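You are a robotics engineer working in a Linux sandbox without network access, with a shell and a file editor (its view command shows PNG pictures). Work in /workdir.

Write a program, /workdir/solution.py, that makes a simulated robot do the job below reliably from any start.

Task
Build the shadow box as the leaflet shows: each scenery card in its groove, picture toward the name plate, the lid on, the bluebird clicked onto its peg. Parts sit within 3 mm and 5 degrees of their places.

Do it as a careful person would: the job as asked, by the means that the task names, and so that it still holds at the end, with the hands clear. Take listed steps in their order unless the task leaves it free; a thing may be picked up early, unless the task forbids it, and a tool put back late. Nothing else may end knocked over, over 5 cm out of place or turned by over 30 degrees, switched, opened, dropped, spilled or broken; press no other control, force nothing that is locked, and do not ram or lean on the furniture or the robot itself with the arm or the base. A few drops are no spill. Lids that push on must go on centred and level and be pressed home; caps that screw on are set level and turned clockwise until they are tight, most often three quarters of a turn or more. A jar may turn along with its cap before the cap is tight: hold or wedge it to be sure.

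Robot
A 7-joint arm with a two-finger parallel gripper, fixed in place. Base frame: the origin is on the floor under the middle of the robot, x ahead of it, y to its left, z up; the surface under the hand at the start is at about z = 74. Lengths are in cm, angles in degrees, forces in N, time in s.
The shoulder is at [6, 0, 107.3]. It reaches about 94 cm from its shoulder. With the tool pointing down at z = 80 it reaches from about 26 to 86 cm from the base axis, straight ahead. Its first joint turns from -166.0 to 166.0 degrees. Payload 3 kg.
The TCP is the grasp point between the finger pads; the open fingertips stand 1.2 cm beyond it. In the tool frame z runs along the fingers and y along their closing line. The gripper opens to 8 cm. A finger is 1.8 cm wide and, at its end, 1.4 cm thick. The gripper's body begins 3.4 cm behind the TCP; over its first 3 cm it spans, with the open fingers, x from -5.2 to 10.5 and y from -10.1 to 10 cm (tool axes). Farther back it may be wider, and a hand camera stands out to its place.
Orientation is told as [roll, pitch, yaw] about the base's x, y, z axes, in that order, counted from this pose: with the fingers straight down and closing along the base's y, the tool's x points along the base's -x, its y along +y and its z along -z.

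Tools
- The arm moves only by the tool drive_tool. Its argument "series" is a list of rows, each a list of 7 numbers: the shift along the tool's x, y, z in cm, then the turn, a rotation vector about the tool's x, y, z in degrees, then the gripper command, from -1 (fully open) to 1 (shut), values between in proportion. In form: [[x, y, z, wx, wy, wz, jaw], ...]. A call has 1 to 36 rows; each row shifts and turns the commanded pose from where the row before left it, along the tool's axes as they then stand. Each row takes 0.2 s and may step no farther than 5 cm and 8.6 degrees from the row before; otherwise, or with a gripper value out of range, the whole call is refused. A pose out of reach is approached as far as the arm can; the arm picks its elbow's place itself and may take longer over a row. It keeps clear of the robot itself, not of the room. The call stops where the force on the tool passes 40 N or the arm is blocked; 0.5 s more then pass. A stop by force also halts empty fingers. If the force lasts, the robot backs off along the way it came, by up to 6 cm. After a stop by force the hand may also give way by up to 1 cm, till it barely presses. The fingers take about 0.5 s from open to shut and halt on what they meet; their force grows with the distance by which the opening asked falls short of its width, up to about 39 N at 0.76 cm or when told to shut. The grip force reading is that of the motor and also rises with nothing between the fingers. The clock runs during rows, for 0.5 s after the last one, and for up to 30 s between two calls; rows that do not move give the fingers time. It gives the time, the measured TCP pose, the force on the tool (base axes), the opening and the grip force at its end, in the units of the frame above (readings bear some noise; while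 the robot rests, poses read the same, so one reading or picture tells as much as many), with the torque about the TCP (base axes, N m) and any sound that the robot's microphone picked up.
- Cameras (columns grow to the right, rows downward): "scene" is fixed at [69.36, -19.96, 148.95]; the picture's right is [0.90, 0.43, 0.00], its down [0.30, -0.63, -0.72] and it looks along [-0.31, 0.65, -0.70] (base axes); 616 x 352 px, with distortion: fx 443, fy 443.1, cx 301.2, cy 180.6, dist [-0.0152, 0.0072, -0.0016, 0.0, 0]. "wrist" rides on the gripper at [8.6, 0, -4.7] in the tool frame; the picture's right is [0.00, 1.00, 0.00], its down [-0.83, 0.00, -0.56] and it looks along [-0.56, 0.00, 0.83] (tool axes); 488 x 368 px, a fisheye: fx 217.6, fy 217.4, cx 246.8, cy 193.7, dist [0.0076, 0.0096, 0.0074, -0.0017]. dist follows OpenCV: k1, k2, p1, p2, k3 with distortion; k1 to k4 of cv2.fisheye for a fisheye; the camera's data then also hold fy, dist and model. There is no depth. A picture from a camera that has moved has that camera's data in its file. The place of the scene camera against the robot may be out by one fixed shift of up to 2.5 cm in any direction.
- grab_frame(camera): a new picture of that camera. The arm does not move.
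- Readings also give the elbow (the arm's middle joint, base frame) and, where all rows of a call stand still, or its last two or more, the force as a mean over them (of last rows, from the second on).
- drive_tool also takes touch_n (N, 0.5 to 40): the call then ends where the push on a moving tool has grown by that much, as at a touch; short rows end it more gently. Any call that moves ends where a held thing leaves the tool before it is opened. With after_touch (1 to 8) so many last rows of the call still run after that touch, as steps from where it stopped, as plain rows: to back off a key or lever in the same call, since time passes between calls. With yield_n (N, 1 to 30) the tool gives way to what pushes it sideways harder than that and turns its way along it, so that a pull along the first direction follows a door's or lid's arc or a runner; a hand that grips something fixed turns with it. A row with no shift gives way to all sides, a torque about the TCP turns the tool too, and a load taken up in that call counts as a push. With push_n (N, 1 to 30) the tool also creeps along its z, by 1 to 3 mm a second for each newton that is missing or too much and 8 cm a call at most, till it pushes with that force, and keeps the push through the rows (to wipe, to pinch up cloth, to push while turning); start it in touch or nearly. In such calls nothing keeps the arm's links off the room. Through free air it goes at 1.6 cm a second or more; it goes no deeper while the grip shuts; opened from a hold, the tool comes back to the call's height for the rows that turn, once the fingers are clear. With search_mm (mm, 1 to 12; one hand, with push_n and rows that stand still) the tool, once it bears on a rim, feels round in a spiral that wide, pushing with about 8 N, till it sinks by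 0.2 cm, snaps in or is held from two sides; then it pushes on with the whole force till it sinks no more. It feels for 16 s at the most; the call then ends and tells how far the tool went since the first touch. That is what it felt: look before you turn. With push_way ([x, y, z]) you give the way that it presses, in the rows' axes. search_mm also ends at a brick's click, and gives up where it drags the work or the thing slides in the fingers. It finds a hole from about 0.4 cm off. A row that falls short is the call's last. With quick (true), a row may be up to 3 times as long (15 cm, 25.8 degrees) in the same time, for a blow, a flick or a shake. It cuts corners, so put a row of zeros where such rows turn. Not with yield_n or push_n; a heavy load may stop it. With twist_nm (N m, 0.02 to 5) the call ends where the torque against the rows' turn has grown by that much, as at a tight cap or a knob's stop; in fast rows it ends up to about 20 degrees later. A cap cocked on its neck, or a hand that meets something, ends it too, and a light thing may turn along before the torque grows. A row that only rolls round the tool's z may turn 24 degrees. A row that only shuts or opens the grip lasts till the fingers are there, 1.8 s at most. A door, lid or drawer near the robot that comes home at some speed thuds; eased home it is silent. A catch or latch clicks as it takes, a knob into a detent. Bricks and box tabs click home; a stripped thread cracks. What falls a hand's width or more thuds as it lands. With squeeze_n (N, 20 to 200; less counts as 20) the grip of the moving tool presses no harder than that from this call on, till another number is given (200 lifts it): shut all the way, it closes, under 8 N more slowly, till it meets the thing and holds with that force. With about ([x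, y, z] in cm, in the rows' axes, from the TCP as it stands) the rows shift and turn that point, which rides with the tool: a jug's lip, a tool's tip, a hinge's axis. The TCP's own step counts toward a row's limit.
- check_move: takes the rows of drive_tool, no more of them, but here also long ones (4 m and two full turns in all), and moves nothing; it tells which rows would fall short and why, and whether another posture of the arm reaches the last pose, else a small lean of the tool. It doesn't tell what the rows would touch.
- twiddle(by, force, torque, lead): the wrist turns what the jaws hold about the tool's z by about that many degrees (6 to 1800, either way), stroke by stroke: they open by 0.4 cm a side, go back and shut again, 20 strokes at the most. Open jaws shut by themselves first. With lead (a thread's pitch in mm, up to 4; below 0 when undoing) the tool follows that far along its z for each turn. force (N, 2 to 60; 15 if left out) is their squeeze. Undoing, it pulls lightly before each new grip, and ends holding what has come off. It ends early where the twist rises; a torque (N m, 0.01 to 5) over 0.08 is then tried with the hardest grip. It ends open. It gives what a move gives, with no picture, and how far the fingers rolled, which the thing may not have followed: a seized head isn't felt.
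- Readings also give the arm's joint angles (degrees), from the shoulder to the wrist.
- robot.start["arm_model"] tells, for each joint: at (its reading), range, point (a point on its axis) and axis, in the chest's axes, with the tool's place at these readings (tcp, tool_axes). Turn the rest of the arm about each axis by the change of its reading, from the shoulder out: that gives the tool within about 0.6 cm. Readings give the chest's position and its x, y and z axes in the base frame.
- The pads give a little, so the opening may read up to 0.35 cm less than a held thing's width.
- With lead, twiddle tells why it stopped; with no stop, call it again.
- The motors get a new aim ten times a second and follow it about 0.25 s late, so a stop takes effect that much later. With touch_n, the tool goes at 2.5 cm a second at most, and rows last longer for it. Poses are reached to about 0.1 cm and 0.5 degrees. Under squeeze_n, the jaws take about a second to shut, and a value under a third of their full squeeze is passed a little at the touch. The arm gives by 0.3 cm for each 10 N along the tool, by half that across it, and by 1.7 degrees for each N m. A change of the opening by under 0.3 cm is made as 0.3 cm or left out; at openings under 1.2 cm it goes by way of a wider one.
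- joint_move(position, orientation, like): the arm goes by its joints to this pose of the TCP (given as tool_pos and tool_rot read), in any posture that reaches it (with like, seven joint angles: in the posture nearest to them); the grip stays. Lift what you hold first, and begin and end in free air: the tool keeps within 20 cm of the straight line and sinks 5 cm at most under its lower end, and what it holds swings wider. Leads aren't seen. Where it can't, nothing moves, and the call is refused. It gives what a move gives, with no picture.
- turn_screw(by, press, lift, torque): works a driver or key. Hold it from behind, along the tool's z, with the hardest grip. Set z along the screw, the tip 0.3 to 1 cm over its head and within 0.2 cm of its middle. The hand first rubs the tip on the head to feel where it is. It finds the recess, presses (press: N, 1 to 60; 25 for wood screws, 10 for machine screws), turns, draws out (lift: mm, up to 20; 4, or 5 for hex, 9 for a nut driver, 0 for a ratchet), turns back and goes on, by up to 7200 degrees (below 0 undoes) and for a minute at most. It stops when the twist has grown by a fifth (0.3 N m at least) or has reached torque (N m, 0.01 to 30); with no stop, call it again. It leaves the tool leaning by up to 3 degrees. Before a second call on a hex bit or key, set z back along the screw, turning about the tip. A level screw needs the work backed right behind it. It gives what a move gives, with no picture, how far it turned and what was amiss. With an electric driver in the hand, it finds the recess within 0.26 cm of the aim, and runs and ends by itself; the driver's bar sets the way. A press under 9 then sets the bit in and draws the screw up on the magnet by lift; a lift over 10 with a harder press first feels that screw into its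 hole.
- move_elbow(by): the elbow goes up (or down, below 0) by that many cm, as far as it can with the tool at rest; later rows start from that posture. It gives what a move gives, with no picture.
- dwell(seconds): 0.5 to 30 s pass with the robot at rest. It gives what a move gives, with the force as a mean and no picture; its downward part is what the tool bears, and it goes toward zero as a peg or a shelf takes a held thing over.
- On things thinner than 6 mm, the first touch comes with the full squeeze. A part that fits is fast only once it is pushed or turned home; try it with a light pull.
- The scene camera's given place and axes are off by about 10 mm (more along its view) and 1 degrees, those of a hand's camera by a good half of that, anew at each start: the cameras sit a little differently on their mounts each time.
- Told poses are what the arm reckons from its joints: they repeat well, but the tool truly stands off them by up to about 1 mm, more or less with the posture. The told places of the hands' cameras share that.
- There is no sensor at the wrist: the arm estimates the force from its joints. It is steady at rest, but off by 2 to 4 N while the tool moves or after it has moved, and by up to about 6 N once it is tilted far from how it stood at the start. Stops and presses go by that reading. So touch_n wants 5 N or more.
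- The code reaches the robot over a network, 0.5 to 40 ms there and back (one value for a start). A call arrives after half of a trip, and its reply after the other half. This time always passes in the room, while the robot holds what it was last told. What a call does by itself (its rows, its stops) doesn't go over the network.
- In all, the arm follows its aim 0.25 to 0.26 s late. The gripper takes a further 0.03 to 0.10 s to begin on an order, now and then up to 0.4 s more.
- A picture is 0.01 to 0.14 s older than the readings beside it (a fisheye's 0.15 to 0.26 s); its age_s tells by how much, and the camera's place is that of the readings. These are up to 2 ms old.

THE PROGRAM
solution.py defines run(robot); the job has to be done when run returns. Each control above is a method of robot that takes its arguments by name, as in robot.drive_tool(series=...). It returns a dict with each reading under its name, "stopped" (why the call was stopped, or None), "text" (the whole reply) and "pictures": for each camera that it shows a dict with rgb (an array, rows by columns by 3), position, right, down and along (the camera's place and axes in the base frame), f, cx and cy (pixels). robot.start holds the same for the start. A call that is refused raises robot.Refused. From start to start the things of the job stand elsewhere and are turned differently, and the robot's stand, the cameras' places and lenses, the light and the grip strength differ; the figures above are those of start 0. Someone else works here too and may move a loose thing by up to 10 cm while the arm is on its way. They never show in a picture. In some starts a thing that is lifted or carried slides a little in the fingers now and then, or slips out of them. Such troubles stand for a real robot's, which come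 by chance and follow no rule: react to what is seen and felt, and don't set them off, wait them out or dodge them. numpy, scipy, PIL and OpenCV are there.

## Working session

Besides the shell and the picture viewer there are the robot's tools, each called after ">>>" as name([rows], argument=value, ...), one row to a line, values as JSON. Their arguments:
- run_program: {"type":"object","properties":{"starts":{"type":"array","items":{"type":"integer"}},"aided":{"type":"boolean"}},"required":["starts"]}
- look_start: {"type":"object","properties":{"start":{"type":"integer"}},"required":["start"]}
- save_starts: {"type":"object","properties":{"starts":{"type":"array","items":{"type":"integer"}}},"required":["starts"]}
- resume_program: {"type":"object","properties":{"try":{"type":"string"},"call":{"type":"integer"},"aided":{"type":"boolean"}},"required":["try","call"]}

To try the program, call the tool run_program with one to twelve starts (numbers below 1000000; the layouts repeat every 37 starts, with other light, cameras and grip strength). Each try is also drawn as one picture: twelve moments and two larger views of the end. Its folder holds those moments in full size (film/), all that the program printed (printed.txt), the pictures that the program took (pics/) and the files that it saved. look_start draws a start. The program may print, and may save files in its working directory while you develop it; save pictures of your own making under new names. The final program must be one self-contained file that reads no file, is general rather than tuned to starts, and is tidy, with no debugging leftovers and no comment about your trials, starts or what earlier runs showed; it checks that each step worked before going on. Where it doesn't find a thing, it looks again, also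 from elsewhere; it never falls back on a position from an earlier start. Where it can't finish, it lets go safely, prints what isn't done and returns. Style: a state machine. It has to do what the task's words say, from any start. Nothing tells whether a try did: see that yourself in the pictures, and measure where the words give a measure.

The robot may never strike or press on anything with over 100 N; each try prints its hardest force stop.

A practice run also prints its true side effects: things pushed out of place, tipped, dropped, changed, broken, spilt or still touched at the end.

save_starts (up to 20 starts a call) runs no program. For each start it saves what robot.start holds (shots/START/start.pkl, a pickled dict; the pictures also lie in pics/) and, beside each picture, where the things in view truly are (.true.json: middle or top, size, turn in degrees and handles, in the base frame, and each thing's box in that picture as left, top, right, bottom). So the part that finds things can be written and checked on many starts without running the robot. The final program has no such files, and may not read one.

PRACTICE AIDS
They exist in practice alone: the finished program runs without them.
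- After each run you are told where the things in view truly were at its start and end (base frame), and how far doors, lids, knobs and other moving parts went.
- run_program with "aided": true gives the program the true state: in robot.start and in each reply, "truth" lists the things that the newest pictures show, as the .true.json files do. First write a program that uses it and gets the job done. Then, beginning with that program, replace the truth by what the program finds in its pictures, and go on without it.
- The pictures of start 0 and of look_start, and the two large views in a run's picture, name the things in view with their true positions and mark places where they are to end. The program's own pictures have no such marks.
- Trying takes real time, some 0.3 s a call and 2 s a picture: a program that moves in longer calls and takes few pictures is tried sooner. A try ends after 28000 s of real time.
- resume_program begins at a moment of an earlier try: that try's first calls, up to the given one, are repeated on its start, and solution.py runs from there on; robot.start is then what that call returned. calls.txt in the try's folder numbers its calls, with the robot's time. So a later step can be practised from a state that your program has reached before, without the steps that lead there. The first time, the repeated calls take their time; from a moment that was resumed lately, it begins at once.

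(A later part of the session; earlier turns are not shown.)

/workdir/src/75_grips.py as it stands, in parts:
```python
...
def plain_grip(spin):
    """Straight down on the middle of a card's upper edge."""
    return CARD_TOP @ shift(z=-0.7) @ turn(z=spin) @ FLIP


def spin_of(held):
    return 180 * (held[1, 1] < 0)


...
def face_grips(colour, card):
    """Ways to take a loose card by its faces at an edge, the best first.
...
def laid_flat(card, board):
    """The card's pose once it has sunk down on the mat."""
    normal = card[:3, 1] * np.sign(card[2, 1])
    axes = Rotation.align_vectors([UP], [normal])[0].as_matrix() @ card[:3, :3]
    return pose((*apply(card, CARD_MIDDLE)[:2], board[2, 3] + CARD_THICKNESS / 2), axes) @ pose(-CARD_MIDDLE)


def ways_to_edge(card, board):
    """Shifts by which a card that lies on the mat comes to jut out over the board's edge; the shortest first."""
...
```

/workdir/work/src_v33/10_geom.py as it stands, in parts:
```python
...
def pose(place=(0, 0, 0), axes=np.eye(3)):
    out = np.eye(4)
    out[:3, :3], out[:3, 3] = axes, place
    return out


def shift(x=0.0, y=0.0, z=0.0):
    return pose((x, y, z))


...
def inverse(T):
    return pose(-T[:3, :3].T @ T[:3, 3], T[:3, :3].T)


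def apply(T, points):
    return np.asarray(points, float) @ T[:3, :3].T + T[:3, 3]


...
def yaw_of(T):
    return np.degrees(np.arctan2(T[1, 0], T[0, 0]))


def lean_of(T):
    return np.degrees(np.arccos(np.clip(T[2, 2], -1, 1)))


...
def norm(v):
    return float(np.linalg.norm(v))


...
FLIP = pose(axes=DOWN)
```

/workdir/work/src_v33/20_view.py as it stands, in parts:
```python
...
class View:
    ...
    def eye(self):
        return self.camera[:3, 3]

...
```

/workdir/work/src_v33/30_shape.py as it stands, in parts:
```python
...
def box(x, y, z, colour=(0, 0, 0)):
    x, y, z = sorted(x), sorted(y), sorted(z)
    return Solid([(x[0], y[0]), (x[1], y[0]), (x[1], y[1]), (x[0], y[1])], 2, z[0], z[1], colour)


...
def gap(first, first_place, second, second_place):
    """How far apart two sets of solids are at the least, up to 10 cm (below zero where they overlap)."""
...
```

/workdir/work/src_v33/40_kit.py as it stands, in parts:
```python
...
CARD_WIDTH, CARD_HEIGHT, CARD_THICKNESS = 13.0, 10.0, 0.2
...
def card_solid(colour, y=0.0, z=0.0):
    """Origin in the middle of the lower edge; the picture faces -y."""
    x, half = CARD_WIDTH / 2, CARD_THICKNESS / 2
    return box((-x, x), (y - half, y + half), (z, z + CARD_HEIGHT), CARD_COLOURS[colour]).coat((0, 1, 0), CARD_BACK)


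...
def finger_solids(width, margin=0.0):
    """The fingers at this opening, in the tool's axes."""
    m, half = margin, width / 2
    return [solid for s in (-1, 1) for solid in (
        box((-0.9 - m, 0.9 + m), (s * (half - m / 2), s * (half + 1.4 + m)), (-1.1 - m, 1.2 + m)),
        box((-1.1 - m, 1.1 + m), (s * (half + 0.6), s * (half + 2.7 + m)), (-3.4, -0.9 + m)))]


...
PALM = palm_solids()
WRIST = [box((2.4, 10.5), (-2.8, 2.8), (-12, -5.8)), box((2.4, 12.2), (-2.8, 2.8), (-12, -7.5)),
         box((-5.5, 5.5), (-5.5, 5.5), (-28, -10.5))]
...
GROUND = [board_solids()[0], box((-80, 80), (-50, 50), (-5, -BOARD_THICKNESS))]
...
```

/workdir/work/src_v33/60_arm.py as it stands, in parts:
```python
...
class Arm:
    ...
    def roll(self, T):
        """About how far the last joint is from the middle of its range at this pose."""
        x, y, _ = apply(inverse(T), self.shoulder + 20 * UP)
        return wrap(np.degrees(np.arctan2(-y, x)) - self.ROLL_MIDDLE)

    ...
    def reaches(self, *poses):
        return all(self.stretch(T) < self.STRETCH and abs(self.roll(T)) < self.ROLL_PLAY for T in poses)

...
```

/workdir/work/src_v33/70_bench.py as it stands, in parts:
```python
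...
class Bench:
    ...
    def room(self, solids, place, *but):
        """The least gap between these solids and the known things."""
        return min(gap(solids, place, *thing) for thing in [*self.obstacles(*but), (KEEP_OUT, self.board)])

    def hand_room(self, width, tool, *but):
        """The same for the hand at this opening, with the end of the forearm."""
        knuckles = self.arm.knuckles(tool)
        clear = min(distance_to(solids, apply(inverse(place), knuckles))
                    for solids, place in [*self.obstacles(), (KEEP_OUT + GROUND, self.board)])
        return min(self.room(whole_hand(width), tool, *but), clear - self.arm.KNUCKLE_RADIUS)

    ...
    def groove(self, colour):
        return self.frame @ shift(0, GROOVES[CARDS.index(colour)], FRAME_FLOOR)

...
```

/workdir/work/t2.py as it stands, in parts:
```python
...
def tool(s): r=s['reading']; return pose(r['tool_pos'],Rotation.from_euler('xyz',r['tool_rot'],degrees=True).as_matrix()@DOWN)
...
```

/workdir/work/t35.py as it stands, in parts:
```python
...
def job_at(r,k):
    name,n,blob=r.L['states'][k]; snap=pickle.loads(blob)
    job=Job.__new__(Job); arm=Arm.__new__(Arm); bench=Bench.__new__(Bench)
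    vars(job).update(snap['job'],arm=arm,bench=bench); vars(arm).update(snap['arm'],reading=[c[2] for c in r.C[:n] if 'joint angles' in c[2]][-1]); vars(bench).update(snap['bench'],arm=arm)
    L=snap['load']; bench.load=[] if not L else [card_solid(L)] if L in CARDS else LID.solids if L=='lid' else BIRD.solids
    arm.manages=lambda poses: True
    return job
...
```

```bash
cd /workdir; cat src/70_bench.py
```

```text
# ---------------------------------------------------------------- finding the things


def colours_at(views, points, screens=()):
    """The colours of those of the points that the views show."""
    seen = [view.sample(view.pixels(points[view.shows(points, screens)])) for view in views]
    return np.vstack([np.zeros((0, 3)), *seen])


def bird_paint(rgb):
    """Masks of what looks like the bird's blue and like its orange."""
    red, blue, _ = np.moveaxis(tint(rgb), -1, 0)
    return (blue - red > 0.55) & (blue > 0.2), (red > 0.45) & (blue < -0.3) & (rgb[..., 0] > 110)


def face_costs(card, names, views, screens=(), leans=(0,)):
    """How unlike each of the named cards this upright one looks: as it is taken to stand, and turned round."""
    references = np.array([*(np.multiply(CARD_COLOURS[colour], 0.7) for colour in names), CARD_BACK])
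    faces = []
    for side in (-1, 1):
        band = grid(np.arange(-6, 6.1, 0.5), side * 0.12, (9.0, 9.3, 9.6))
        ways = [apply(inverse(card), view.eye) - (0, 0, CARD_HEIGHT) for view in views]
        facing = [view for view, way in zip(views, ways) if side * way[1] > 0.25 * norm(way)]
        samples = (colours_at(facing, apply(card @ turn(x=lean), band), screens) for lean in leans)
        costs = [np.minimum(unlikeness(colours[:, None], references), 0.7).mean(0)
                 for colours in samples if len(colours) > 10]
        faces.append(np.min(costs, axis=0) if costs else np.zeros(len(references)))
    return np.array([faces[0][:-1] + faces[1][-1], faces[1][:-1] + faces[0][-1]])


def plate_forward(frame, views):
    """Of the frame's two possible ways round, the one where the name plate's brass shows between its dark ends."""
    def contrast(place):
        strips = [colours_at(views, apply(place, grid(np.linspace(*xs, 6), (-9.8, -9.5, -9.2), 1.25)),
                             [(FRAME_WALLS, place)]) for xs in ((-3, 3), (-5.7, -4.3), (4.3, 5.7))]
        if min(map(len, strips)) < 10:
            return 0.0
        middle, *ends = (np.median(colours[:, :2]) for colours in strips)
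        return np.log(middle / max(ends))

    if abs(contrast(frame) - contrast(frame @ turn(z=180))) < 0.2:
        raise Setback("the name plate is not in sight")
    return max((frame, frame @ turn(z=180)), key=contrast)


def turned_like(place, before):
    """Of a pose and its half turn, the one nearer to how the thing stood before."""
    return max((place, place @ turn(z=180)), key=lambda T: T[:3, 0] @ before[:3, 0])


class Bench:
    """What is known of the things on the table, and the ways of looking for them."""

    def __init__(self, robot, arm):
        self.robot, self.arm = robot, arm
        self.gains, self.mount = np.ones(3), np.eye(4)
        self.board = self.frame = self.lid = self.bird = None
        self.waiting = {}  # colour: pose on the board, of the cards that are in their stands
        self.fallen = {}  # colour: last known pose, of the cards that are loose
        self.leads = []  # where to look for the bird, the likeliest place first
        self.placed = []  # the parts that are built in
        self.load, self.held = [], np.eye(4)  # the solids in the hand, and their pose in the tool's axes

    # ---- getting about

    def cards(self):
        """The poses of the cards that are neither in the frame nor in the hand."""
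        return {**{colour: self.board @ place for colour, place in self.waiting.items()}, **self.fallen}

    def obstacles(self, *but):
        things = {colour: ([card_solid(colour)], place) for colour, place in self.cards().items()}
        things.update(stands=(STAND_BULK, self.board), frame=(FRAME_SHELL + self.slotted(), self.frame),
                      lid=(LID_BULK, self.lid), bird=(BIRD_BULK, self.bird))
        return [thing for name, thing in things.items() if name not in but and thing[1] is not None]

    def slotted(self):
        """The cards that are in the frame, in its axes."""
        return [card_solid(colour, y, FRAME_FLOOR) for colour, y in zip(CARDS, GROOVES) if colour in self.placed]

    def room(self, solids, place, *but):
        """The least gap between these solids and the known things."""
        return min(gap(solids, place, *thing) for thing in [*self.obstacles(*but), (KEEP_OUT, self.board)])

    def hand_room(self, width, tool, *but):
        """The same for the hand at this opening, with the end of the forearm."""
        knuckles = self.arm.knuckles(tool)
        clear = min(distance_to(solids, apply(inverse(place), knuckles))
                    for solids, place in [*self.obstacles(), (KEEP_OUT + GROUND, self.board)])
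        return min(self.room(whole_hand(width), tool, *but), clear - self.arm.KNUCKLE_RADIUS)

    def route(self, start, target):
        tops = [apply(place, corners_of(solids))[:, 2].max() for solids, place in self.obstacles()]
        hull = np.vstack([corners_of(whole_hand(8)), (0, 0, 3), *(apply(self.held, s.corners) for s in self.load)])
        return self.arm.route(start, target, max(self.board[2, 3] + FRAME_HEIGHT, *tops) + 2.5, hull)

    def go(self, target):
        """Takes the hand and its load to the target, over everything."""
        route = self.route(self.arm.tool, target)
        if self.trespasses(route):
            raise Setback("the way leads too far from the board")
        self.arm.follow(route)

    def trespasses(self, route):
        return any(gap(whole_hand(8), T, KEEP_OUT, self.board) < -1 for T in route[len(route) // 3:])

    def can_go(self, *targets):
        starts = [self.arm.tool, *targets]
        route = [T for start, target in zip(starts, targets) for T in self.route(start, target)]
        return not self.trespasses(route) and self.arm.manages(route)

    def mat_spots(self, margin):
        """Places on the mat that are this far inside its edges."""
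        x, y = BOARD_LENGTH / 2 - margin, BOARD_WIDTH / 2 - margin
        return [self.board @ pose(point) for point in grid(np.linspace(-x, x, 19), np.linspace(-y, y, 5), 0)]

    # ---- pictures

    def look(self):
        view = View(self.robot.grab_frame(camera="wrist")["pictures"]["wrist"], self.gains)
        self.arm.steady(view.told)
        view.mount, tool = self.mount, self.arm.tool
        view.screens = [(finger_solids(self.arm.width, 0.3) + palm_solids(0.3), tool), (self.load, tool @ self.held)]
        return view

    def look_from(self, target):
        self.go(target)
        return self.look()

    def overview(self, spin):
        spots = list(apply(self.board, BOARD_THIRDS))
        if norm(spots[0] - self.arm.tool[:3, 3]) > norm(spots[2] - self.arm.tool[:3, 3]):
            spots.reverse()
        return [self.look_from(self.arm.gaze(spot, 38, spin)) for spot in spots]

    def sweep(self):
        """Pictures of the table to either side of the hand, and one from the fixed camera."""
        views = [View(self.robot.grab_frame(camera="scene")["pictures"]["scene"], self.gains)]
        first = pose(self.robot.start["tool_pos"]) @ shift(z=6)
        for sideways in (-30, 30):
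            views.append(self.look_from(first @ pose(axes=self.arm.axes_at(first[:3, 3], 0, (sideways, -20, 0)))))
        return views

    def balance(self, views):
        """Sets the colour gains so that the mat looks as it should."""
        colours = colours_at(views, apply(self.board, grid(np.arange(-40, 41), np.arange(-14, 15), 0)))
        blue = tint(colours) @ (-1, 1, 0)
        gains = MAT / np.median(colours[blue > np.median(blue)], axis=0)
        self.gains = self.gains * gains
        for view in views:
            view.rgb *= np.float32(gains)

    # ---- the board and the cards

    def find_board(self, views):
        rough = search_board(views)
        best = best_of(fit(BOARD, rough @ turn(z=flip), views, (2, 2, 0.01, 0.01, 0.01, 3), (10, 7, 5, 3, 2))
                       for flip in (0, 180))
        best = fit(BOARD, best.pose, views, (2, 2, 0.05, 0.05, 0.05, 3), (14, 10, 7, 5, 3, 2), (), MOUNT_LEEWAY)
        if best.score < 0.3:
            raise Setback("the board is not in sight")
        self.board, self.mount = upright(best.pose), views[0].mount

    def track_board(self, views):
        def fitted(start):
            return fit(BOARD, start, views, (2, 2, 0.1, 0.1, 0.1, 3), (14, 10, 7, 5, 3, 2, 2), self.obstacles("stands"))

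        seen = fitted(self.board)
        if seen.score < 0.6:
            seen = best_of([seen, fitted(seen.pose), fitted(turned_like(search_board(views), self.board))])
        self.board = upright(seen.pose)

    def sort_cards(self, colours, stands):
        """Tells which of these cards is in which of these stands."""
        cards = [self.board @ stand for stand in stands]
        middle = np.mean([apply(card, (0, -3, CARD_HEIGHT)) for card in cards], axis=0)
        views = [self.look_from(self.arm.gaze(middle, 30, 0, sideways, 30)) for sideways in (-12, 12)]
        screens = [([card_solid(CARDS[0])], card) for card in cards]
        costs = [face_costs(card, colours, views, screens, STAND_LEANS)[0] for card in cards]
        self.waiting = {colours[k]: stands[row] for row, k in zip(*linear_sum_assignment(costs))}

    def views_of(self, point, distance, spin):
        """Pictures of the point from above and from either side, each from as near as there is room."""
        views = []
        for sideways, outward in ((0, 0), (25, 10), (-25, 10)):
            tools = (self.arm.gaze(point, distance + more, spin, sideways, outward) for more in (0, 5, 10))
            tool = next((T for T in tools if self.hand_room(8, T) > 2 and self.can_go(T)), None)
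            views += [] if tool is None else [self.look_from(tool)]
        return views

    def could_rest(self, colour, card):
        """Whether the card would not float there, nor run through another thing, nor be another card."""
        body = [card_solid(colour)]
        ground = gap(body, card, GROUND, self.board)
        others = [place for name, place in self.cards().items() if name != colour]
        others += [self.groove(name) for name in CARDS if name in self.placed]
        return (ground > -0.4 and gap(body, card, FRAME.solids, self.frame) > -0.35
                and gap(body, card, KEEP_OUT, self.board) > -1.0
                and all(gap(body, card, body, other) > -1.0 for other in others)
                and all(norm(apply(card, CARD_MIDDLE) - apply(other, CARD_MIDDLE)) > 0.6 for other in others)
                and min(ground, *(gap(body, card, *thing) for thing in self.obstacles(colour))) < 0.5)

    def sight_card(self, colour, views, spots):
        """The best fit of the loose card near these spots, be it in a stand, in a groove or anyhow."""
        before, screens = self.fallen[colour], self.obstacles(*self.fallen, "stands", "lid", "bird")
        slots = [self.board @ shift(x + along, y) for x, y in STANDS for along in (0, -1.5, 1.5, -3, 3)]
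        slots += [self.groove(name) for name in CARDS]
        starts = [before, *(slot for slot in slots if norm((slot[:3, 3] - spots[0])[:2]) < 8 and self.could_rest(colour, slot))]
        starts += [start for spot in spots for start in search_card(colour, views, self.board, spot, screens)]
        seen = [fit_loose_card(colour, start, before, views, screens) for start in starts]
        return max([Sighting(before, 0.0, 0), *(s for s in seen if self.could_rest(colour, s.pose))], key=lambda s: s.score)

    def search_card(self, colour, spin):
        """Looks for a loose card round where it was last, and then all over the board."""
        def close_sighting(card):
            middle = apply(card, CARD_MIDDLE)
            views = self.views_of(middle, 27, spin)
            return self.sight_card(colour, views, [middle]) if len(views) > 1 else Sighting(card, 0.0, 0)

        before = self.fallen[colour]
        seen = close_sighting(before)
        if seen.score < 0.5:
            seen = close_sighting(self.sight_card(colour, self.overview(spin), apply(self.board, BOARD_THIRDS)).pose)
        elif norm(apply(before, CARD_MIDDLE) - apply(seen.pose, CARD_MIDDLE)) > 8:
            seen = close_sighting(seen.pose)
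        if seen.score < 0.5:
            raise Setback("the card is not in sight")
        above = gap([card_solid(colour)], seen.pose, GROUND, self.board)
        self.fallen[colour] = shift(z=-above * (abs(above) < 0.25)) @ seen.pose

    # ---- the frame

    def groove(self, colour):
        return self.frame @ shift(0, GROOVES[CARDS.index(colour)], FRAME_FLOOR)

    def fit_frame(self, start, views, leeway=(1, 1, 0.5, 0.5, 0.5, 4)):
        """The grooves repeat, so fits that start a groove further on compete with the plain one."""
        FRAME.cover = ROUGH_FRAME.cover = self.slotted()
        screens = self.obstacles("frame", "stands", "lid", "bird")
        plain, *others = (fit(ROUGH_FRAME, start @ shift(y=y), views, leeway, (6, 4, 2), screens) for y in (0, -2.4, 2.4))
        best = best_of([plain._replace(score=plain.score + 0.04), *others])
        return fit(FRAME, best.pose, views, leeway, (3, 2, 2), screens)

    def search_frame(self, views):
        starts = search_outline(FRAME, FRAME_HEIGHT, views, self.board @ shift(x=18), 26, 20, 6)
        best = best_of(self.fit_frame(start, views) for start in starts)
        if best.score < 0.35:
            raise Setback("the frame is not in sight")
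        self.frame = upright(best.pose if self.frame is None else turned_like(best.pose, self.frame))

    def calibrate(self, overview):
        """Looks at the frame from several more sides to learn how the camera sits on the hand."""
        views = list(overview)
        for angles in ((0, 0, 0), (45, 20, 0), (45, -20, 0), (-45, 0, 20), (-135, -20, 0), (-135, 20, 0)):
            views.append(self.look_from(self.arm.gaze(apply(self.frame, (0, 0, 7)), 24, *angles)))
            single = self.fit_frame(self.frame, views[-1:])
            if single.score < 0.5 or norm(difference(self.frame, single.pose)[:3]) > 2.5:
                raise Setback("the frame is not where it was")
            joint = fit(FRAME, self.frame, views, (1, 1, 0.5, 0.3, 0.3, 3), (10, 6, 4, 2, 2), (), MOUNT_LEEWAY)
            self.frame, self.mount = joint.pose, views[0].mount
        if joint.score < 0.65:
            raise Setback("the views of the frame do not agree")
        self.frame = upright(plate_forward(self.frame, views))

    def track_frame(self, view):
        """Brings the frame's pose up to date from a close view."""
        seen = self.fit_frame(self.frame, [view], (1, 1, 0.1, 0.03, 0.03, 4))
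        if seen.score < 0.55 or norm(difference(self.frame, seen.pose)[:3]) > 1.0:
            raise Setback("the frame is not where it was")
        self.frame = upright(seen.pose)

    # ---- the lid

    def search_lid(self, views, heights):
        """Looks for the lid at these heights above the board."""
        screens = self.obstacles("lid", "bird", "stands", "frame")
        best = best_of(fit(LID, start, views, (1, 1, 0.5, 3, 3, 4), (6, 4, 3, 2), screens + self.screens_at(height))
                       for height in heights
                       for start in search_outline(LID, LID_TOP, views, self.board @ shift(z=height), 55, 22, 4,
                                                   screens + self.screens_at(height)))
        if best.score < 0.45:
            raise Setback("the lid is not in sight")
        self.lid = best.pose

    def screens_at(self, height):
        return [(FRAME_BULK, self.frame)] if height < FRAME_HEIGHT / 2 else []

    def track_lid(self, view):
        screens = self.screens_at(self.lid[2, 3] - self.board[2, 3])
        if "bird" in self.placed:
            screens = [(BIRD_BULK, self.bird)]
        seen = fit(LID, self.lid, [view], (1, 1, 0.5, 3, 3, 4), (8, 5, 3, 2, 2), screens)
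        if seen.score < 0.55:
            raise Setback("the lid is not where it was")
        self.lid = seen.pose

    def frame_under_lid(self):
        return turned_like(upright(self.lid) @ shift(z=-LID_SEAT), self.frame)

    # ---- the bird

    def bird_spots(self, views, plan, count):
        """Places on the plan where blue and orange paint lie side by side, the likeliest first."""
        total, weight = 0, 1e-6
        for view in views:
            rgb, seen = plan.picture(view, self.obstacles("bird", "stands", "lid"))
            seen = cv2.erode(np.uint8(seen), np.ones((7, 7))).astype(bool)
            blue, orange = (cv2.GaussianBlur(np.float32(seen & mask), None, 5) for mask in bird_paint(rgb))
            trust = seen / np.sum((plan.points - view.eye) ** 2, -1)
            total, weight = total + trust * blue * np.sqrt(orange + 0.002), weight + trust
        return [spot[:3, 3] for spot in peaks((total / weight)[None], plan, np.zeros(1), count, 6.0)]

    def spot_bird(self, views):
        self.leads = self.bird_spots(views, Plan(self.board @ shift(x=20, z=1), 34, 22, 0.25), 3)
        self.bird = pose(self.leads[0] - UP)
        if "lid" in self.placed:
            self.leads.insert(1, apply(self.lid, (0, 0, LID_BLOCK + 2)))
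            self.leads += self.bird_spots(views, Plan(self.lid @ shift(z=LID_TOP + 0.5), 10, 11, 0.25), 1)

    def expect_bird(self, place):
        self.bird, self.leads = place, [apply(place, (0, 0, 2))]

    def fit_bird(self, spot, views):
        """The pose of the bird near this spot, lying on either side or standing."""
        screens = self.obstacles("bird", "stands")
        normal, moment = np.zeros((3, 3)), np.zeros(3)
        for view in views:
            pixels = grid(np.arange(view.rgb.shape[1]), np.arange(view.rgb.shape[0]), 0)[:, :2]
            points = view.on_level(pixels[np.logical_or(*bird_paint(view.rgb)).ravel()], spot[2] + 0.7)
            points = points[np.linalg.norm(points - spot, axis=1) < 5]
            points = points[view.shows(points, screens)]
            if len(points) < 100:
                return Sighting(pose(spot), 0.0, 0)
            ray = unit(points.mean(0) - view.eye)
            across = np.eye(3) - np.outer(ray, ray)
            normal, moment = normal + across, moment + across @ view.eye
        middle = np.linalg.solve(normal + 0.01 * np.eye(3), moment + 0.01 * spot)
        starts = [flat(*middle, yaw) @ turn(x=tilt) @ shift(z=-2.4)
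                  for yaw in range(0, 360, 20) for tilt in (BIRD_LYING, -BIRD_LYING, 0)]
        leeway = (0.5, 0.5, 0.5, 12, 12, 12)
        rough = sorted((fit(ROUGH_BIRD, start, views, leeway, (8, 5, 3), screens) for start in starts),
                       key=lambda s: -s.score)
        return best_of(fit(BIRD, s.pose, views, leeway, (5, 3, 2, 2), screens) for s in rough[:4])

    def look_at_bird(self, spot):
        """Two close views from as far apart as the things round it allow."""
        tools = [self.arm.gaze(spot, 22, spin, sideways, outward)
                 for spin in (0, -45, -90, 45, -135) for sideways in (-15, 0, 15) for outward in (0, 15)]
        ring, back = spot + grid((-2.5, 2.5), (-2.5, 2.5), 0), inverse(self.frame)
        tools = [T for T in tools if self.arm.reaches(T) and self.hand_room(8, T, "bird") > 2
                 and not hidden(FRAME_BULK[:1], apply(back @ T, CAMERA_PLACE), apply(back, ring)).any()]
        if not tools:
            return Sighting(pose(spot), 0.0, 0)
        pair = max(((a, b) for a in tools for b in tools), key=lambda pair: (
            min(norm(apply(pair[0], CAMERA_PLACE) - apply(pair[1], CAMERA_PLACE)), 14)
            - abs(self.arm.roll(pair[0]) - self.arm.roll(pair[1])) / 45
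            - abs(self.arm.roll(pair[0]) - self.arm.roll(self.arm.tool)) / 90))
        return self.fit_bird(spot, [self.look_from(T) for T in pair])

    def search_bird(self):
        for spot in self.leads:
            seen = self.look_at_bird(spot)
            if seen.score > 0.55:
                self.bird = seen.pose
                return
        raise Setback("the bird is not in sight")
```

```bash
cd /workdir; cat src/60_arm.py src/40_kit.py
```

```text
# ---------------------------------------------------------------- the arm


class Setback(Exception):
    """A step did not work as it should."""


class Arm:
    """Moves of the tool. Each is planned from the measured pose, which takes out steady errors."""

    WRIST_BACK, WRIST_ASIDE, STRETCH = 20.7, 8.8, 71.2
    ROLL_MIDDLE, ROLL_PLAY = -45.0, 168.0
    KNUCKLE_ASIDE, KNUCKLE_RADIUS = 9.7, 8.5  # the ball in which the forearm ends

    def __init__(self, robot):
        self.robot = robot
        self.sounds, self.from_camera = [], []
        self.note(robot.start)
        self.jaw = float(np.clip(1 - self.width / 4, -1, 1))
        self.shoulder = np.add(robot.start["chest position"], robot.start["arm_model"]["point"][0])

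    def note(self, reading):
        turned = Rotation.from_euler("xyz", reading["tool_rot"], degrees=True).as_matrix()
        self.reading, self.tool, self.width = reading, pose(reading["tool_pos"], turned @ DOWN), reading["width"]
        self.sounds.append(str(reading.get("heard", "")))

    def heard(self, *words):
        return any(word in sound for word in words for sound in self.sounds)

    def steady(self, camera):
        """The told pose of the wrist camera bears less noise than the tool's own reading."""
        self.from_camera.append(difference(camera, self.tool))
        self.tool = camera @ nudge(np.mean(self.from_camera, axis=0))

    # ---- reach

    def azimuth(self, point):
        return np.degrees(np.arctan2(point[1] - self.shoulder[1], point[0] - self.shoulder[0]))

    def stretch(self, T):
        """How far the wrist is from the shoulder at this pose of the tool."""
        x, y, z = apply(inverse(T), self.shoulder) + (0, 0, self.WRIST_BACK)
        return np.hypot(np.hypot(x, y) - self.WRIST_ASIDE, z)

    def roll(self, T):
        """About how far the last joint is from the middle of its range at this pose."""
        x, y, _ = apply(inverse(T), self.shoulder + 20 * UP)
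        return wrap(np.degrees(np.arctan2(-y, x)) - self.ROLL_MIDDLE)

    def knuckles(self, T):
        """Where the forearm may end at this pose of the tool, as the elbow swings."""
        x, y, _ = apply(inverse(T), self.shoulder + 20 * UP)
        middle = (*self.KNUCKLE_ASIDE * unit((x, y)), -self.WRIST_BACK)
        return np.array([apply(T @ turn(z=angle), middle) for angle in (0, 25, 50)])

    def reaches(self, *poses):
        return all(self.stretch(T) < self.STRETCH and abs(self.roll(T)) < self.ROLL_PLAY for T in poses)

    def manages(self, poses):
        """Asks the robot whether it can follow these poses from where it is."""
        rows = self.rows_through(poses[::-(len(poses) // 36 + 1)][::-1])
        return "every row is in reach" in self.robot.check_move(series=rows)["text"]

    # ---- paths

    def axes_at(self, point, spin, tilt):
        """Tool axes by their spin and their tilt from straight down, as the shoulder faces the point."""
        return rotation((0, 0, self.azimuth(point))) @ rotation(tilt) @ rotation((0, 0, -spin)) @ DOWN

    def spin_and_tilt(self, T):
        """The reverse of axes_at; of the spins a full turn apart, the one that the last joint allows."""
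        local = rotation((0, 0, -self.azimuth(T[:3, 3]))) @ T[:3, :3] @ DOWN
        _, _, z, w = Rotation.from_matrix(local).as_quat()
        joint = self.reading["joint angles"][6] if T is self.tool else self.ROLL_MIDDLE + self.roll(T)
        spin = joint + wrap(-2 * np.degrees(np.arctan2(z, w)) - joint)
        return np.r_[spin, rotation_vector(local @ rotation((0, 0, spin)))]

    def route(self, start, target, clearance, hull):
        """Up until the hull's points (in tool axes) are over the clearance, across, and down to the target."""
        first, last = (np.r_[T[:3, 3], self.spin_and_tilt(T)] for T in (start, target))
        count = int(max(norm((last - first)[:3]) / 3.5, norm((last - first)[3:]) / 7)) + 2
        across = [pose(s[:3], self.axes_at(s[:3], s[3], s[4:])) for s in np.linspace(first, last, count)]
        level = clearance - min((hull @ T[2, :3]).min() for T in across)
        for T, height in zip(across, np.linspace(max(first[2], level), max(last[2], level), count)):
            T[2, 3] = height
        return self.lines(start, [*across, target])

    @staticmethod
    def lines(start, targets, step=3.8, swing=8.2):
        """Poses a row apart on the straight lines from the start through the targets."""
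        poses = [start]
        for target in targets:
            begin = poses[-1]
            way, spin = target[:3, 3] - begin[:3, 3], difference(begin, target)[3:]
            count = int(np.ceil(max(norm(way) / step, norm(spin) / swing) - 1e-6))
            poses += [pose(begin[:3, 3] + way * t / count, begin[:3, :3] @ rotation(spin * t / count))
                      for t in range(1, count + 1)]
        return poses[1:] or [start]

    def slid(self, target, point=(0, 0, 0)):
        """The present orientation, placed so that a point (in tool axes) is where the target would put it."""
        return pose(apply(target, point) - apply(self.tool, point)) @ self.tool

    def gaze(self, point, distance, spin=0.0, sideways=0.0, outward=0.0):
        """A tool pose in reach from which the wrist camera sees the point."""
        for more in range(0, 45, 5):
            axes = self.axes_at(point, spin, (sideways, -outward - more, 0))
            T = pose(point - axes @ (CAMERA_PLACE + distance * SIGHT_LINE), axes)
            if self.stretch(T) < self.STRETCH - 2.5:
                break
        return T

    # ---- moves

    def still(self, count):
        return [[0.0] * 6 + [self.jaw]] * count

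    def rows_through(self, poses):
        return [[*map(float, difference(a, b)), self.jaw] for a, b in zip([self.tool, *poses], poses)]

    def drive(self, rows, **options):
        """Sends the rows; tells whether a touch that was asked for ended them."""
        for first in range(0, len(rows), 36):
            self.note(self.robot.drive_tool(series=rows[first:first + 36], **options))
            stopped = self.reading["stopped"]
            if stopped and "as much as was asked" in stopped:
                return True
            if stopped or "out of reach" in self.reading["text"]:
                raise Setback(stopped or "a pose is out of reach")
        return False

    def follow(self, poses):
        self.drive(self.rows_through(poses) + self.still(2))
        miss = difference(poses[-1], self.tool)
        if norm(miss[:3]) > 1.5 or norm(miss[3:]) > 4:
            raise Setback("the arm fell short of its aim")

    def move(self, *targets, step=3.8):
        self.follow(self.lines(self.tool, targets, step))

    def rise(self, height):
        """Gently for the first stretch, where the fingers or their load are still among things."""
        gentle = self.lines(self.tool, [shift(z=min(height, 2)) @ self.tool], 0.7)
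        self.follow(gentle + self.lines(gentle[-1], [shift(z=height) @ self.tool], 2.5))

    def feel(self, *targets, force=8.0, step=0.5):
        """Goes straight to the targets unless something is in the way; tells whether something is.

        The force is only an estimate, so a touch counts when it comes twice at one place.
        """
        before = None
        for _ in range(4):
            if not self.drive(self.rows_through(self.lines(self.tool, targets, step)), touch_n=force):
                return False
            if before is not None and norm(difference(before, self.tool)[:3]) < 0.25:
                break
            before, targets = self.tool, targets[-1:]
        return True

    def press(self, force):
        """Presses straight down with about this force."""
        below = shift(z=-0.8 - 0.04 * force) @ self.tool
        self.drive(self.rows_through(self.lines(self.tool, [below], 0.12)), touch_n=force)

    def seek(self, millimetres):
        """Feels round for the opening under the load, and eases off again."""
        down = [float(v) for v in -self.tool[2, :3]]
        self.note(self.robot.drive_tool(series=self.still(10), push_n=9, search_mm=millimetres, push_way=down))
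        self.drive(self.rows_through([shift(z=0.25) @ self.tool]) + self.still(2))

    def grip(self, opening, gently=False):
        self.jaw = float(1 - opening / 4)
        self.drive(self.still(7 if gently else 5), squeeze_n=20 if gently else 200)

# ---------------------------------------------------------------- the kit and the hand

# The leaflet's order, from the back groove to the one at the name plate.
CARDS = ("blue", "purple", "teal", "green", "brown", "yellow", "red")
CARD_COLOURS = {
    "blue": (70, 125, 175), "purple": (105, 60, 145), "teal": (30, 100, 98), "green": (70, 130, 35),
    "brown": (110, 60, 35), "yellow": (200, 165, 35), "red": (160, 35, 35),
}
CARD_BACK, CARD_BACK_LIT = (150, 138, 122), (195, 190, 178)
MAT, TABLE, WOOD, WALNUT = (100, 112, 120), (220, 192, 135), (195, 160, 105), (115, 78, 58)
CREAM, BRASS, SHADOW = (205, 200, 180), (205, 185, 100), (48, 38, 24)
BIRD_BLUE, BIRD_WING, BIRD_BREAST = (70, 120, 185), (50, 78, 145), (215, 115, 50)

BOARD_LENGTH, BOARD_WIDTH, BOARD_THICKNESS = 84.0, 31.0, 0.9
BOARD_THIRDS = [(x, 0, 0) for x in (-26, 0, 26)]
TABLE_LEVEL = 74.0
STANDS = [(-34.5, y) for y in (10.5, 3.5, -3.5)] + [(-18.5, y) for y in (10.5, 3.5, -3.5, -10.5)]
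STAND_LEANS = (-4, -2, 0, 2, 4)  # a card has this much play in its stand
CARD_WIDTH, CARD_HEIGHT, CARD_THICKNESS = 13.0, 10.0, 0.2
CARD_STILE, CARD_RAIL = 1.0, 1.3  # the widths of a card's borders: beside its window, and over and under it
CARD_MIDDLE, CARD_TOP = np.array([0, 0, CARD_HEIGHT / 2]), shift(z=CARD_HEIGHT)
FRAME_HEIGHT, FRAME_FLOOR = 11.7, 1.55
GROOVES = 2.4 * (3 - np.arange(7))
LID_SKIRT, LID_TOP, LID_BLOCK, LID_PEG = 0.8, 1.2, 3.4, 4.4
LID_SEAT = FRAME_HEIGHT - LID_SKIRT
BIRD_HEIGHT, BIRD_THICKNESS, BIRD_TIPS = 3.65, 1.4, 3.0
BIRD_LYING = 99.0  # how far the bird is tipped over when it lies on its side


def board_solids():
    """Origin in the middle of the top; the card stands are at the -x end."""
    x, y = BOARD_LENGTH / 2, BOARD_WIDTH / 2
    solids = [box((-x, x), (-y, y), (-BOARD_THICKNESS, 0), MAT)]
    for x, y in STANDS:
        solids += [box((x - 4.55, x + 4.55), (y + s * 0.15, y + s * 1.22), (0, 1.6), WOOD) for s in (-1, 1)]
    return solids


@lru_cache(maxsize=None)
def card_solid(colour, y=0.0, z=0.0):
    """Origin in the middle of the lower edge; the picture faces -y."""
    x, half = CARD_WIDTH / 2, CARD_THICKNESS / 2
    return box((-x, x), (y - half, y + half), (z, z + CARD_HEIGHT), CARD_COLOURS[colour]).coat((0, 1, 0), CARD_BACK)


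# What stands in each card's window, roughly, as convex outlines in x and z.
SCENERY = {
    "blue": [[(-5.5, 1.3), (-5.5, 8.7), (5.5, 8.7), (5.5, 1.3)]],
    "purple": [[(-5.5, 1.3), (-5.5, 5.6), (-3.6, 6.5), (-0.8, 4.6), (-0.8, 1.3)],
               [(-0.8, 1.3), (-0.8, 4.6), (2.2, 5.8), (5.5, 4.6), (5.5, 1.3)]],
    "teal": [[(-5.5, 1.3), (-5.5, 3.2), (5.5, 3.2), (5.5, 1.3)], [(-5.1, 3.2), (-4.3, 6.0), (-3.5, 3.2)],
             [(1.8, 3.2), (2.6, 6.4), (3.3, 3.2)], [(3.3, 3.2), (4.5, 7.9), (5.5, 3.2)]],
    "green": [[(-5.5, 1.3), (-5.5, 3.1), (-2.0, 2.8), (1.0, 1.9), (1.0, 1.3)], [(1.0, 1.3), (1.0, 1.9), (5.5, 2.5), (5.5, 1.3)]],
    "brown": [[(-5.5, 4.8), (-5.5, 6.2), (-3.5, 7.3), (-0.8, 7.4), (0.5, 6.2), (0.3, 4.6)]],
    "yellow": [[(-4.4, 1.3), (-4.4, 3.8), (-3.0, 3.8), (-3.0, 1.3)], [(1.9, 1.3), (1.9, 3.6), (4.8, 4.4), (4.8, 1.3)]],
    "red": [[(-5.5, 8.1), (-5.5, 8.7), (5.5, 8.7), (5.5, 8.1)],
            [(-5.5, 6.8), (-5.5, 8.1), (-4.0, 8.1)], [(5.5, 6.8), (5.5, 8.1), (4.0, 8.1)]],
}


def pierced_card(colour):
    """The card as its four borders and its scenery."""
    half, x = CARD_THICKNESS / 2, CARD_WIDTH / 2
    spans = [((-x, x), (0, CARD_RAIL)), ((-x, x), (CARD_HEIGHT - CARD_RAIL, CARD_HEIGHT))]
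    spans += [((s * (x - CARD_STILE), s * x), (CARD_RAIL, CARD_HEIGHT - CARD_RAIL)) for s in (-1, 1)]
    solids = [box(across, (-half, half), up, CARD_COLOURS[colour]) for across, up in spans]
    solids += [Solid(outline, 1, -half, half, CARD_COLOURS[colour]) for outline in SCENERY[colour]]
    return [solid.coat((0, 1, 0), CARD_BACK_LIT) for solid in solids]


def on_card_border(spots):
    return (np.abs(spots[:, 0]) > CARD_WIDTH / 2 - CARD_STILE - 0.01) | (np.abs(spots[:, 2] - 5) > 5 - CARD_RAIL - 0.01)


def frame_solids():
    """Origin in the middle of the foot; the name plate is at -y."""
    top, floor, end = FRAME_HEIGHT, FRAME_FLOOR, 8.6
    solids = [
        box((-6.65, 6.65), (-end, end), (0, floor), (150, 145, 130)),
        box((-6.0, 6.0), (-10.4, -end), (0, 1.2), WALNUT),
        box((-3.8, 3.8), (-10.15, -8.9), (0.1, 1.22), BRASS),
    ]

    def flank(groove, side):
        return [(groove + side * 0.44, top), (groove + side * 0.15, top - 0.44), (groove + side * 0.15, floor)]

    fronts = [flank(g, 1) for g in GROOVES] + [[(-end, top), (-end, floor)]]
    backs = [[(end, top), (end, floor)]] + [flank(g, -1) for g in GROOVES]
    for s in (-1, 1):
        solids.append(box((s * 6.65, s * 7.6), (-end, end), (0, top), CREAM).coat((-s, 0, 0), SHADOW))
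        for front, back in zip(fronts, backs):
            rib = Solid(front + back[::-1], 0, *sorted((s * 5.96, s * 6.65)), WOOD)
            rib.colours[(np.abs(rib.normals[:, 1]) > 0.99) & (rib.offsets < end - 0.1)] = SHADOW
            solids.append(rib)
    return solids


def lid_solids():
    """Origin in the middle of the skirt's lower rim; the middle bar runs along y."""
    z = (LID_SKIRT, LID_TOP)
    solids = [
        box((-0.9, 0.9), (-7.82, 7.82), z, WALNUT),
        box((-1.1, 1.1), (-2.4, 2.4), (LID_TOP, LID_BLOCK), WOOD),
        cylinder(0.27, LID_BLOCK, LID_PEG - 0.05, WOOD, 12),
    ]
    for s in (-1, 1):
        solids += [
            box((s * 6.22, s * 8.2), (-9.2, 9.2), z, WALNUT),
            box((-6.22, 6.22), (s * 7.82, s * 9.2), z, WALNUT),
            box((s * 7.8, s * 8.2), (-9.2, 9.2), (0, LID_SKIRT), WALNUT),
            box((-7.8, 7.8), (s * 8.8, s * 9.2), (0, LID_SKIRT), WALNUT),
        ]
    return solids


BIRD_OUTLINE = [
    [(-2.48, 2.93), (-2.42, 3.22), (-2.25, 3.33), (-2.02, 3.25), (-1.15, 2.74), (-1.45, 2.33), (-2.3, 2.73)],
    [(-1.45, 2.33), (-1.15, 2.74), (0.2, 2.76), (1.7, 2.58), (1.58, 2.24), (1.4, 1.83), (1.15, 1.48),
     (0.8, 1.22), (-0.4, 1.2), (-0.8, 1.4), (-1.1, 1.68)],
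    [(0.2, 2.76), (0.65, 3.43), (0.95, 3.65), (1.3, 3.69), (1.55, 3.58), (1.85, 3.25), (1.85, 2.8), (1.7, 2.58)],
    [(1.85, 3.25), (2.4, 3.0), (1.85, 2.8)],
]
BIRD_PATCHES = [
    (BIRD_WING, [(-1.38, 2.38), (-1.08, 2.7), (0.2, 2.74), (0.55, 2.55), (-0.55, 2.04), (-1.05, 2.08)]),
    (BIRD_BREAST, [(0.2, 1.85), (0.38, 2.3), (0.75, 2.55), (1.2, 2.57), (1.58, 2.32), (1.39, 1.84),
                   (1.14, 1.49), (0.79, 1.23), (0.45, 1.22), (0.26, 1.5)]),
]


def bird_solids():
    """Origin at the mouth of the socket; the beak points along x."""
    half = BIRD_THICKNESS / 2
    solids = [cylinder(1.1, 0, 1.2, WOOD, 24)]
    solids += [Solid(outline, 1, -half, half, BIRD_BLUE) for outline in BIRD_OUTLINE]
    for colour, outline in BIRD_PATCHES:
        solids += [Solid(outline, 1, *sorted((s * (half - 0.002), s * (half + 0.002))), colour) for s in (-1, 1)]
    return solids


@lru_cache(maxsize=64)
def finger_solids(width, margin=0.0):
    """The fingers at this opening, in the tool's axes."""
    m, half = margin, width / 2
    return [solid for s in (-1, 1) for solid in (
        box((-0.9 - m, 0.9 + m), (s * (half - m / 2), s * (half + 1.4 + m)), (-1.1 - m, 1.2 + m)),
        box((-1.1 - m, 1.1 + m), (s * (half + 0.6), s * (half + 2.7 + m)), (-3.4, -0.9 + m)))]


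def palm_solids(m=0.0):
    return [box((-2.4 - m, 2.4 + m), (-10.2 - m, 10.2 + m), (-12, -3.4 + m)),
            box((-5.2 - m, -2.4), (-2.6 - m, 2.6 + m), (-12, -4.45 + m))]


def whole_hand(width):
    return finger_solids(width) + PALM + WRIST


PALM = palm_solids()
WRIST = [box((2.4, 10.5), (-2.8, 2.8), (-12, -5.8)), box((2.4, 12.2), (-2.8, 2.8), (-12, -7.5)),
         box((-5.5, 5.5), (-5.5, 5.5), (-28, -10.5))]
CAMERA_PLACE = np.array([8.56, 0.0, -4.77])
MOUNT_LEEWAY = (0.7,) * 6  # how far the camera may sit off its told place, in cm and degrees
SIGHT_LINE = rotation((0, -20, 0))[:, 2]  # a direction well inside the wrist picture

# Coarse stand-ins, for keeping clear of things.
FRAME_BULK = [box((-7.6, 7.6), (-8.6, 8.6), (0, FRAME_HEIGHT)), box((-6, 6), (-10.4, -8.6), (0, 1.3))]
FRAME_WALLS = [box((s * 5.96, s * 7.6), (-8.6, 8.6), (0, FRAME_HEIGHT)) for s in (-1, 1)]
FRAME_SHELL = [*FRAME_WALLS, box((-6, 6), (-10.4, 8.6), (0, FRAME_FLOOR))]
LID_BULK = [box((-8.2, 8.2), (-9.2, 9.2), (0, LID_TOP)), box((-1.1, 1.1), (-2.4, 2.4), (0, LID_PEG))]
BIRD_BULK = [box((-2.5, 2.4), (-1.1, 1.1), (0, BIRD_HEIGHT))]
STAND_BULK = [box((x - 4.55, x + 4.55), (y - 1.22, y + 1.22), (0, 1.6)) for x, y in STANDS]
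GROUND = [board_solids()[0], box((-80, 80), (-50, 50), (-5, -BOARD_THICKNESS))]
# Round the board: where the leaflet leans back behind it, and whatever may be beyond its ends.
KEEP_OUT = [Solid([(19, -1), (38, 26), (50, 26), (50, -1)], 0, -36, 36),
            box((54, 80), (-20, 50), (-1, 7)), box((-120, -51), (-90, 50), (-1, 60))]

BOARD = Shape(board_solids(), 0.8, lambda p: (np.abs(p[:, 2]) < 0.01) | (p[:, 2] > 1.5))
FRAME = Shape(frame_solids(), 0.35, lambda p: p[:, 2] > 0.05)
ROUGH_FRAME = Shape(FRAME.solids, 1.0, lambda p: p[:, 2] > 0.05)
LID = Shape(lid_solids(), 0.3, lambda p: p[:, 2] > LID_TOP - 0.2)
BIRD = Shape(bird_solids(), 0.15)
ROUGH_BIRD = Shape(BIRD.solids, 0.4)
CARD_SHAPES = {c: Shape([card_solid(c)], 0.2, lambda p: p[:, 2] > 2.0) for c in CARDS}
WHOLE_CARD_SHAPES = {c: Shape(pierced_card(c), 0.3, on_card_border) for c in CARDS}
HELD_CARD_SHAPES = {c: Shape([card_solid(c)], 0.2, lambda p: np.abs(p[:, 0]) > 2) for c in CARDS}
```

```bash
cd /workdir; cat work/t35.py | head -40; cat > work/t66.py <<'E'
from t35 import *
r=Run('032_start5'); job=job_at(r,7); arm,bench=job.arm,job.bench; colour='blue'
card=bench.fallen['blue']; t0=time.time()
lying=laid_flat(card,bench.board)
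B=inverse(bench.board)
print('card',apply(B@lying,card_solid('blue').corners)[::1,:2].round(1).tolist())
print('frame',(B@bench.frame)[:2,3].round(1),yaw_of(B@bench.frame),'lid',(B@bench.lid)[:2,3].round(1),yaw_of(B@bench.lid),'bird',(B@bench.bird)[:2,3].round(1),'shoulder',apply(B,arm.shoulder).round(1))
column = [box((-CARD_WIDTH / 2, CARD_WIDTH / 2), (-3, 3), (0, CARD_HEIGHT))]
n=0
for way in ways_to_edge(lying,bench.board):
    shifts = [pose(share * way) for share in np.linspace(0, 1, int(norm(way)) + 2)]
    rooms = np.minimum([bench.room(column, T @ lying, colour) for T in shifts], 0.3)
    ok=not(rooms[-1] < 0.3 or np.any(rooms < np.maximum.accumulate(rooms) - 0.2))
    if not ok: continue
    c=shifts[-1]@lying
    cnt=Counter()
    for g in face_grips(colour,c):
        if not arm.reaches(bench.groove(colour) @ plain_grip(spin_of(g.held))): cnt['groove']+=1; continue
        if gap(PALM + WRIST, np.eye(4), [card_solid(colour)], g.held) <= 0.3: cnt['palm']+=1; continue
        gg=gap(finger_solids(g.opening), g.tool, GROUND, bench.board)
        if gg<=-0.3: cnt['ground']+=1; continue
        back=g.tool@shift(z=-4)
        print('   ',round(gg,2),g.edge,round(lean_of(g.tool@FLIP)),arm.reaches(g.tool,back,shift(z=12)@g.tool),round(gap(PALM+WRIST,g.tool,GROUND,bench.board),2),round(bench.hand_room(g.opening,g.tool,colour),2),round(arm.roll(g.tool)))
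    print((B[:3,:3]@way).round(1),cnt); n+=1
    if n>5: break
E
cd work; python3 t66.py 2>&1 | head -60
```

```text
from t34 import *
def job_at(r,k):
    name,n,blob=r.L['states'][k]; snap=pickle.loads(blob)
    job=Job.__new__(Job); arm=Arm.__new__(Arm); bench=Bench.__new__(Bench)
    vars(job).update(snap['job'],arm=arm,bench=bench); vars(arm).update(snap['arm'],reading=[c[2] for c in r.C[:n] if 'joint angles' in c[2]][-1]); vars(bench).update(snap['bench'],arm=arm)
    L=snap['load']; bench.load=[] if not L else [card_solid(L)] if L in CARDS else LID.solids if L=='lid' else BIRD.solids
    arm.manages=lambda poses: True
    return job
if __name__=='__main__':
    for name in ('024_start6','024_start12','024_start13','024_start0'):
        r=Run(name); a=[]
        for n,k,out,w in r.C:
            if n=='drive_tool':
                J,A=joints(r,out['joint angles']); T=tool_of(out); x,y,_=apply(inverse(T),J[0]+20*UP); c=apply(inverse(T),J[5]+4*A[5]); a.append(wrap(np.degrees(np.arctan2(c[1],c[0])-np.arctan2(y,x))))
        print(name,np.percentile(a,[0,5,50,95,100]))
        k=[s[0] for s in r.L['states']].index('pinch_bird'); job=job_at(r,k); arm,bench=job.arm,job.bench
        print(' bird',apply(inverse(bench.board),bench.bird[:3,3]),yaw_of(bench.bird),lean_of(bench.bird))
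        for g in bird_pinches(bench.bird,bench.board):
            if standing(g.held) is not None:
                print('  ',round(g.cost,1),round(lean_of(g.tool@FLIP)),'room',np.round([bench.room(whole_hand(g.opening),shift(z=z)@g.tool,'bird') for z in (0,5,10)],1),'roll',round(arm.roll(g.tool)),'stretch',round(arm.stretch(g.tool)))
        n=r.L['states'][k][1]
        for c in r.C[n:n+4]:
            if c[0]=='check_move': print('  ',c[2]['text'][:250])
card [[14.5, -11.4], [27.5, -11.2], [27.5, -11.2], [14.5, -11.4], [14.4, -1.4], [27.4, -1.2], [27.4, -1.2], [14.4, -1.4]]
frame [ 1.8 -8.8] -174.81837190124233 lid [22.3  4.6] 1.914169589521248 bird [39.8 -3.2] shoulder [  5.3 -60.5  32.5]
    -0.3 90 20 False 0.92 4.42 -176
    -0.3 90 20 True 0.92 6.73 4
    -0.1 -90 20 True 0.92 -2.82 55
    -0.1 -90 20 True 0.92 -2.82 -125
    0.01 180 20 True 1.82 3.14 -79
    0.01 180 20 True 1.82 -0.35 101
    0.01 180 20 True 1.82 2.66 -75
    0.01 180 20 True 1.82 -0.96 105
    0.01 180 20 True 1.82 3.47 -84
    0.01 180 20 True 1.82 1.36 96
    0.01 180 20 True 1.82 0.26 -70
    0.01 180 20 True 1.82 -0.96 110
    0.01 180 20 True 1.82 4.43 -87
    0.01 180 20 True 1.82 4.06 93
[-0. -6.  0.] Counter({'ground': 722, 'palm': 24})
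    -0.24 90 20 False 0.92 4.41 -173
    -0.24 90 20 True 0.92 4.45 7
    -0.04 -90 20 True 0.92 -4.27 59
    -0.04 -90 20 True 0.92 -4.47 -121
    0.01 180 20 True 1.82 1.85 -73
    0.01 180 20 True 1.82 -0.94 107
    0.01 180 20 True 1.82 -0.55 -68
    0.01 180 20 True 1.82 -0.94 112
    0.01 180 20 True 1.82 3.18 -78
    0.01 180 20 True 1.82 -0.45 102
    0.01 180 20 True 1.82 -1.21 -62
    0.01 180 20 True 1.82 -0.94 118
    0.01 180 20 True 1.82 3.31 -82
    0.01 180 20 True 1.82 0.55 98
[-3.5 -6.1  0. ] Counter({'ground': 722, 'palm': 24})
    0.01 90 20 False 0.92 4.41 -175
    0.01 90 20 True 0.92 6.12 5
    0.01 -90 20 True 0.92 -2.75 57
    0.01 -90 20 True 0.92 -2.95 -123
    0.01 180 20 True 1.82 3.53 -77
    0.01 180 20 True 1.82 -0.21 103
    0.01 180 20 True 1.82 0.83 -72
    0.01 180 20 True 1.82 -0.22 108
    0.01 180 20 True 1.82 3.61 -82
    0.01 180 20 True 1.82 0.45 98
    0.01 180 20 True 1.82 -0.49 -66
    0.01 180 20 True 1.82 -0.22 114
    0.01 180 20 True 1.82 4.1 -86
    0.01 180 20 True 1.82 2.23 94
[-1.8 -6.8  0. ] Counter({'ground': 722, 'palm': 24})
    0.01 90 20 False 0.92 4.42 -176
    0.01 90 20 True 0.92 7.72 4
    0.01 -90 20 True 0.92 -1.93 55
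    0.01 -90 20 True 0.92 -1.93 -125
    0.01 180 20 True 1.82 3.75 -81
    0.01 180 20 True 1.82 0.34 99
    0.01 180 20 True 1.82 2.64 -76
    0.01 180 20 True 1.82 0.04 104
    0.01 180 20 True 1.82 4.02 -85
    0.01 180 20 True 1.82 1.34 95
    0.01 180 20 True 1.82 0.24 -70
    0.01 180 20 True 1.82 0.04 110
    0.01 180 20 True 1.82 4.9 -89
```

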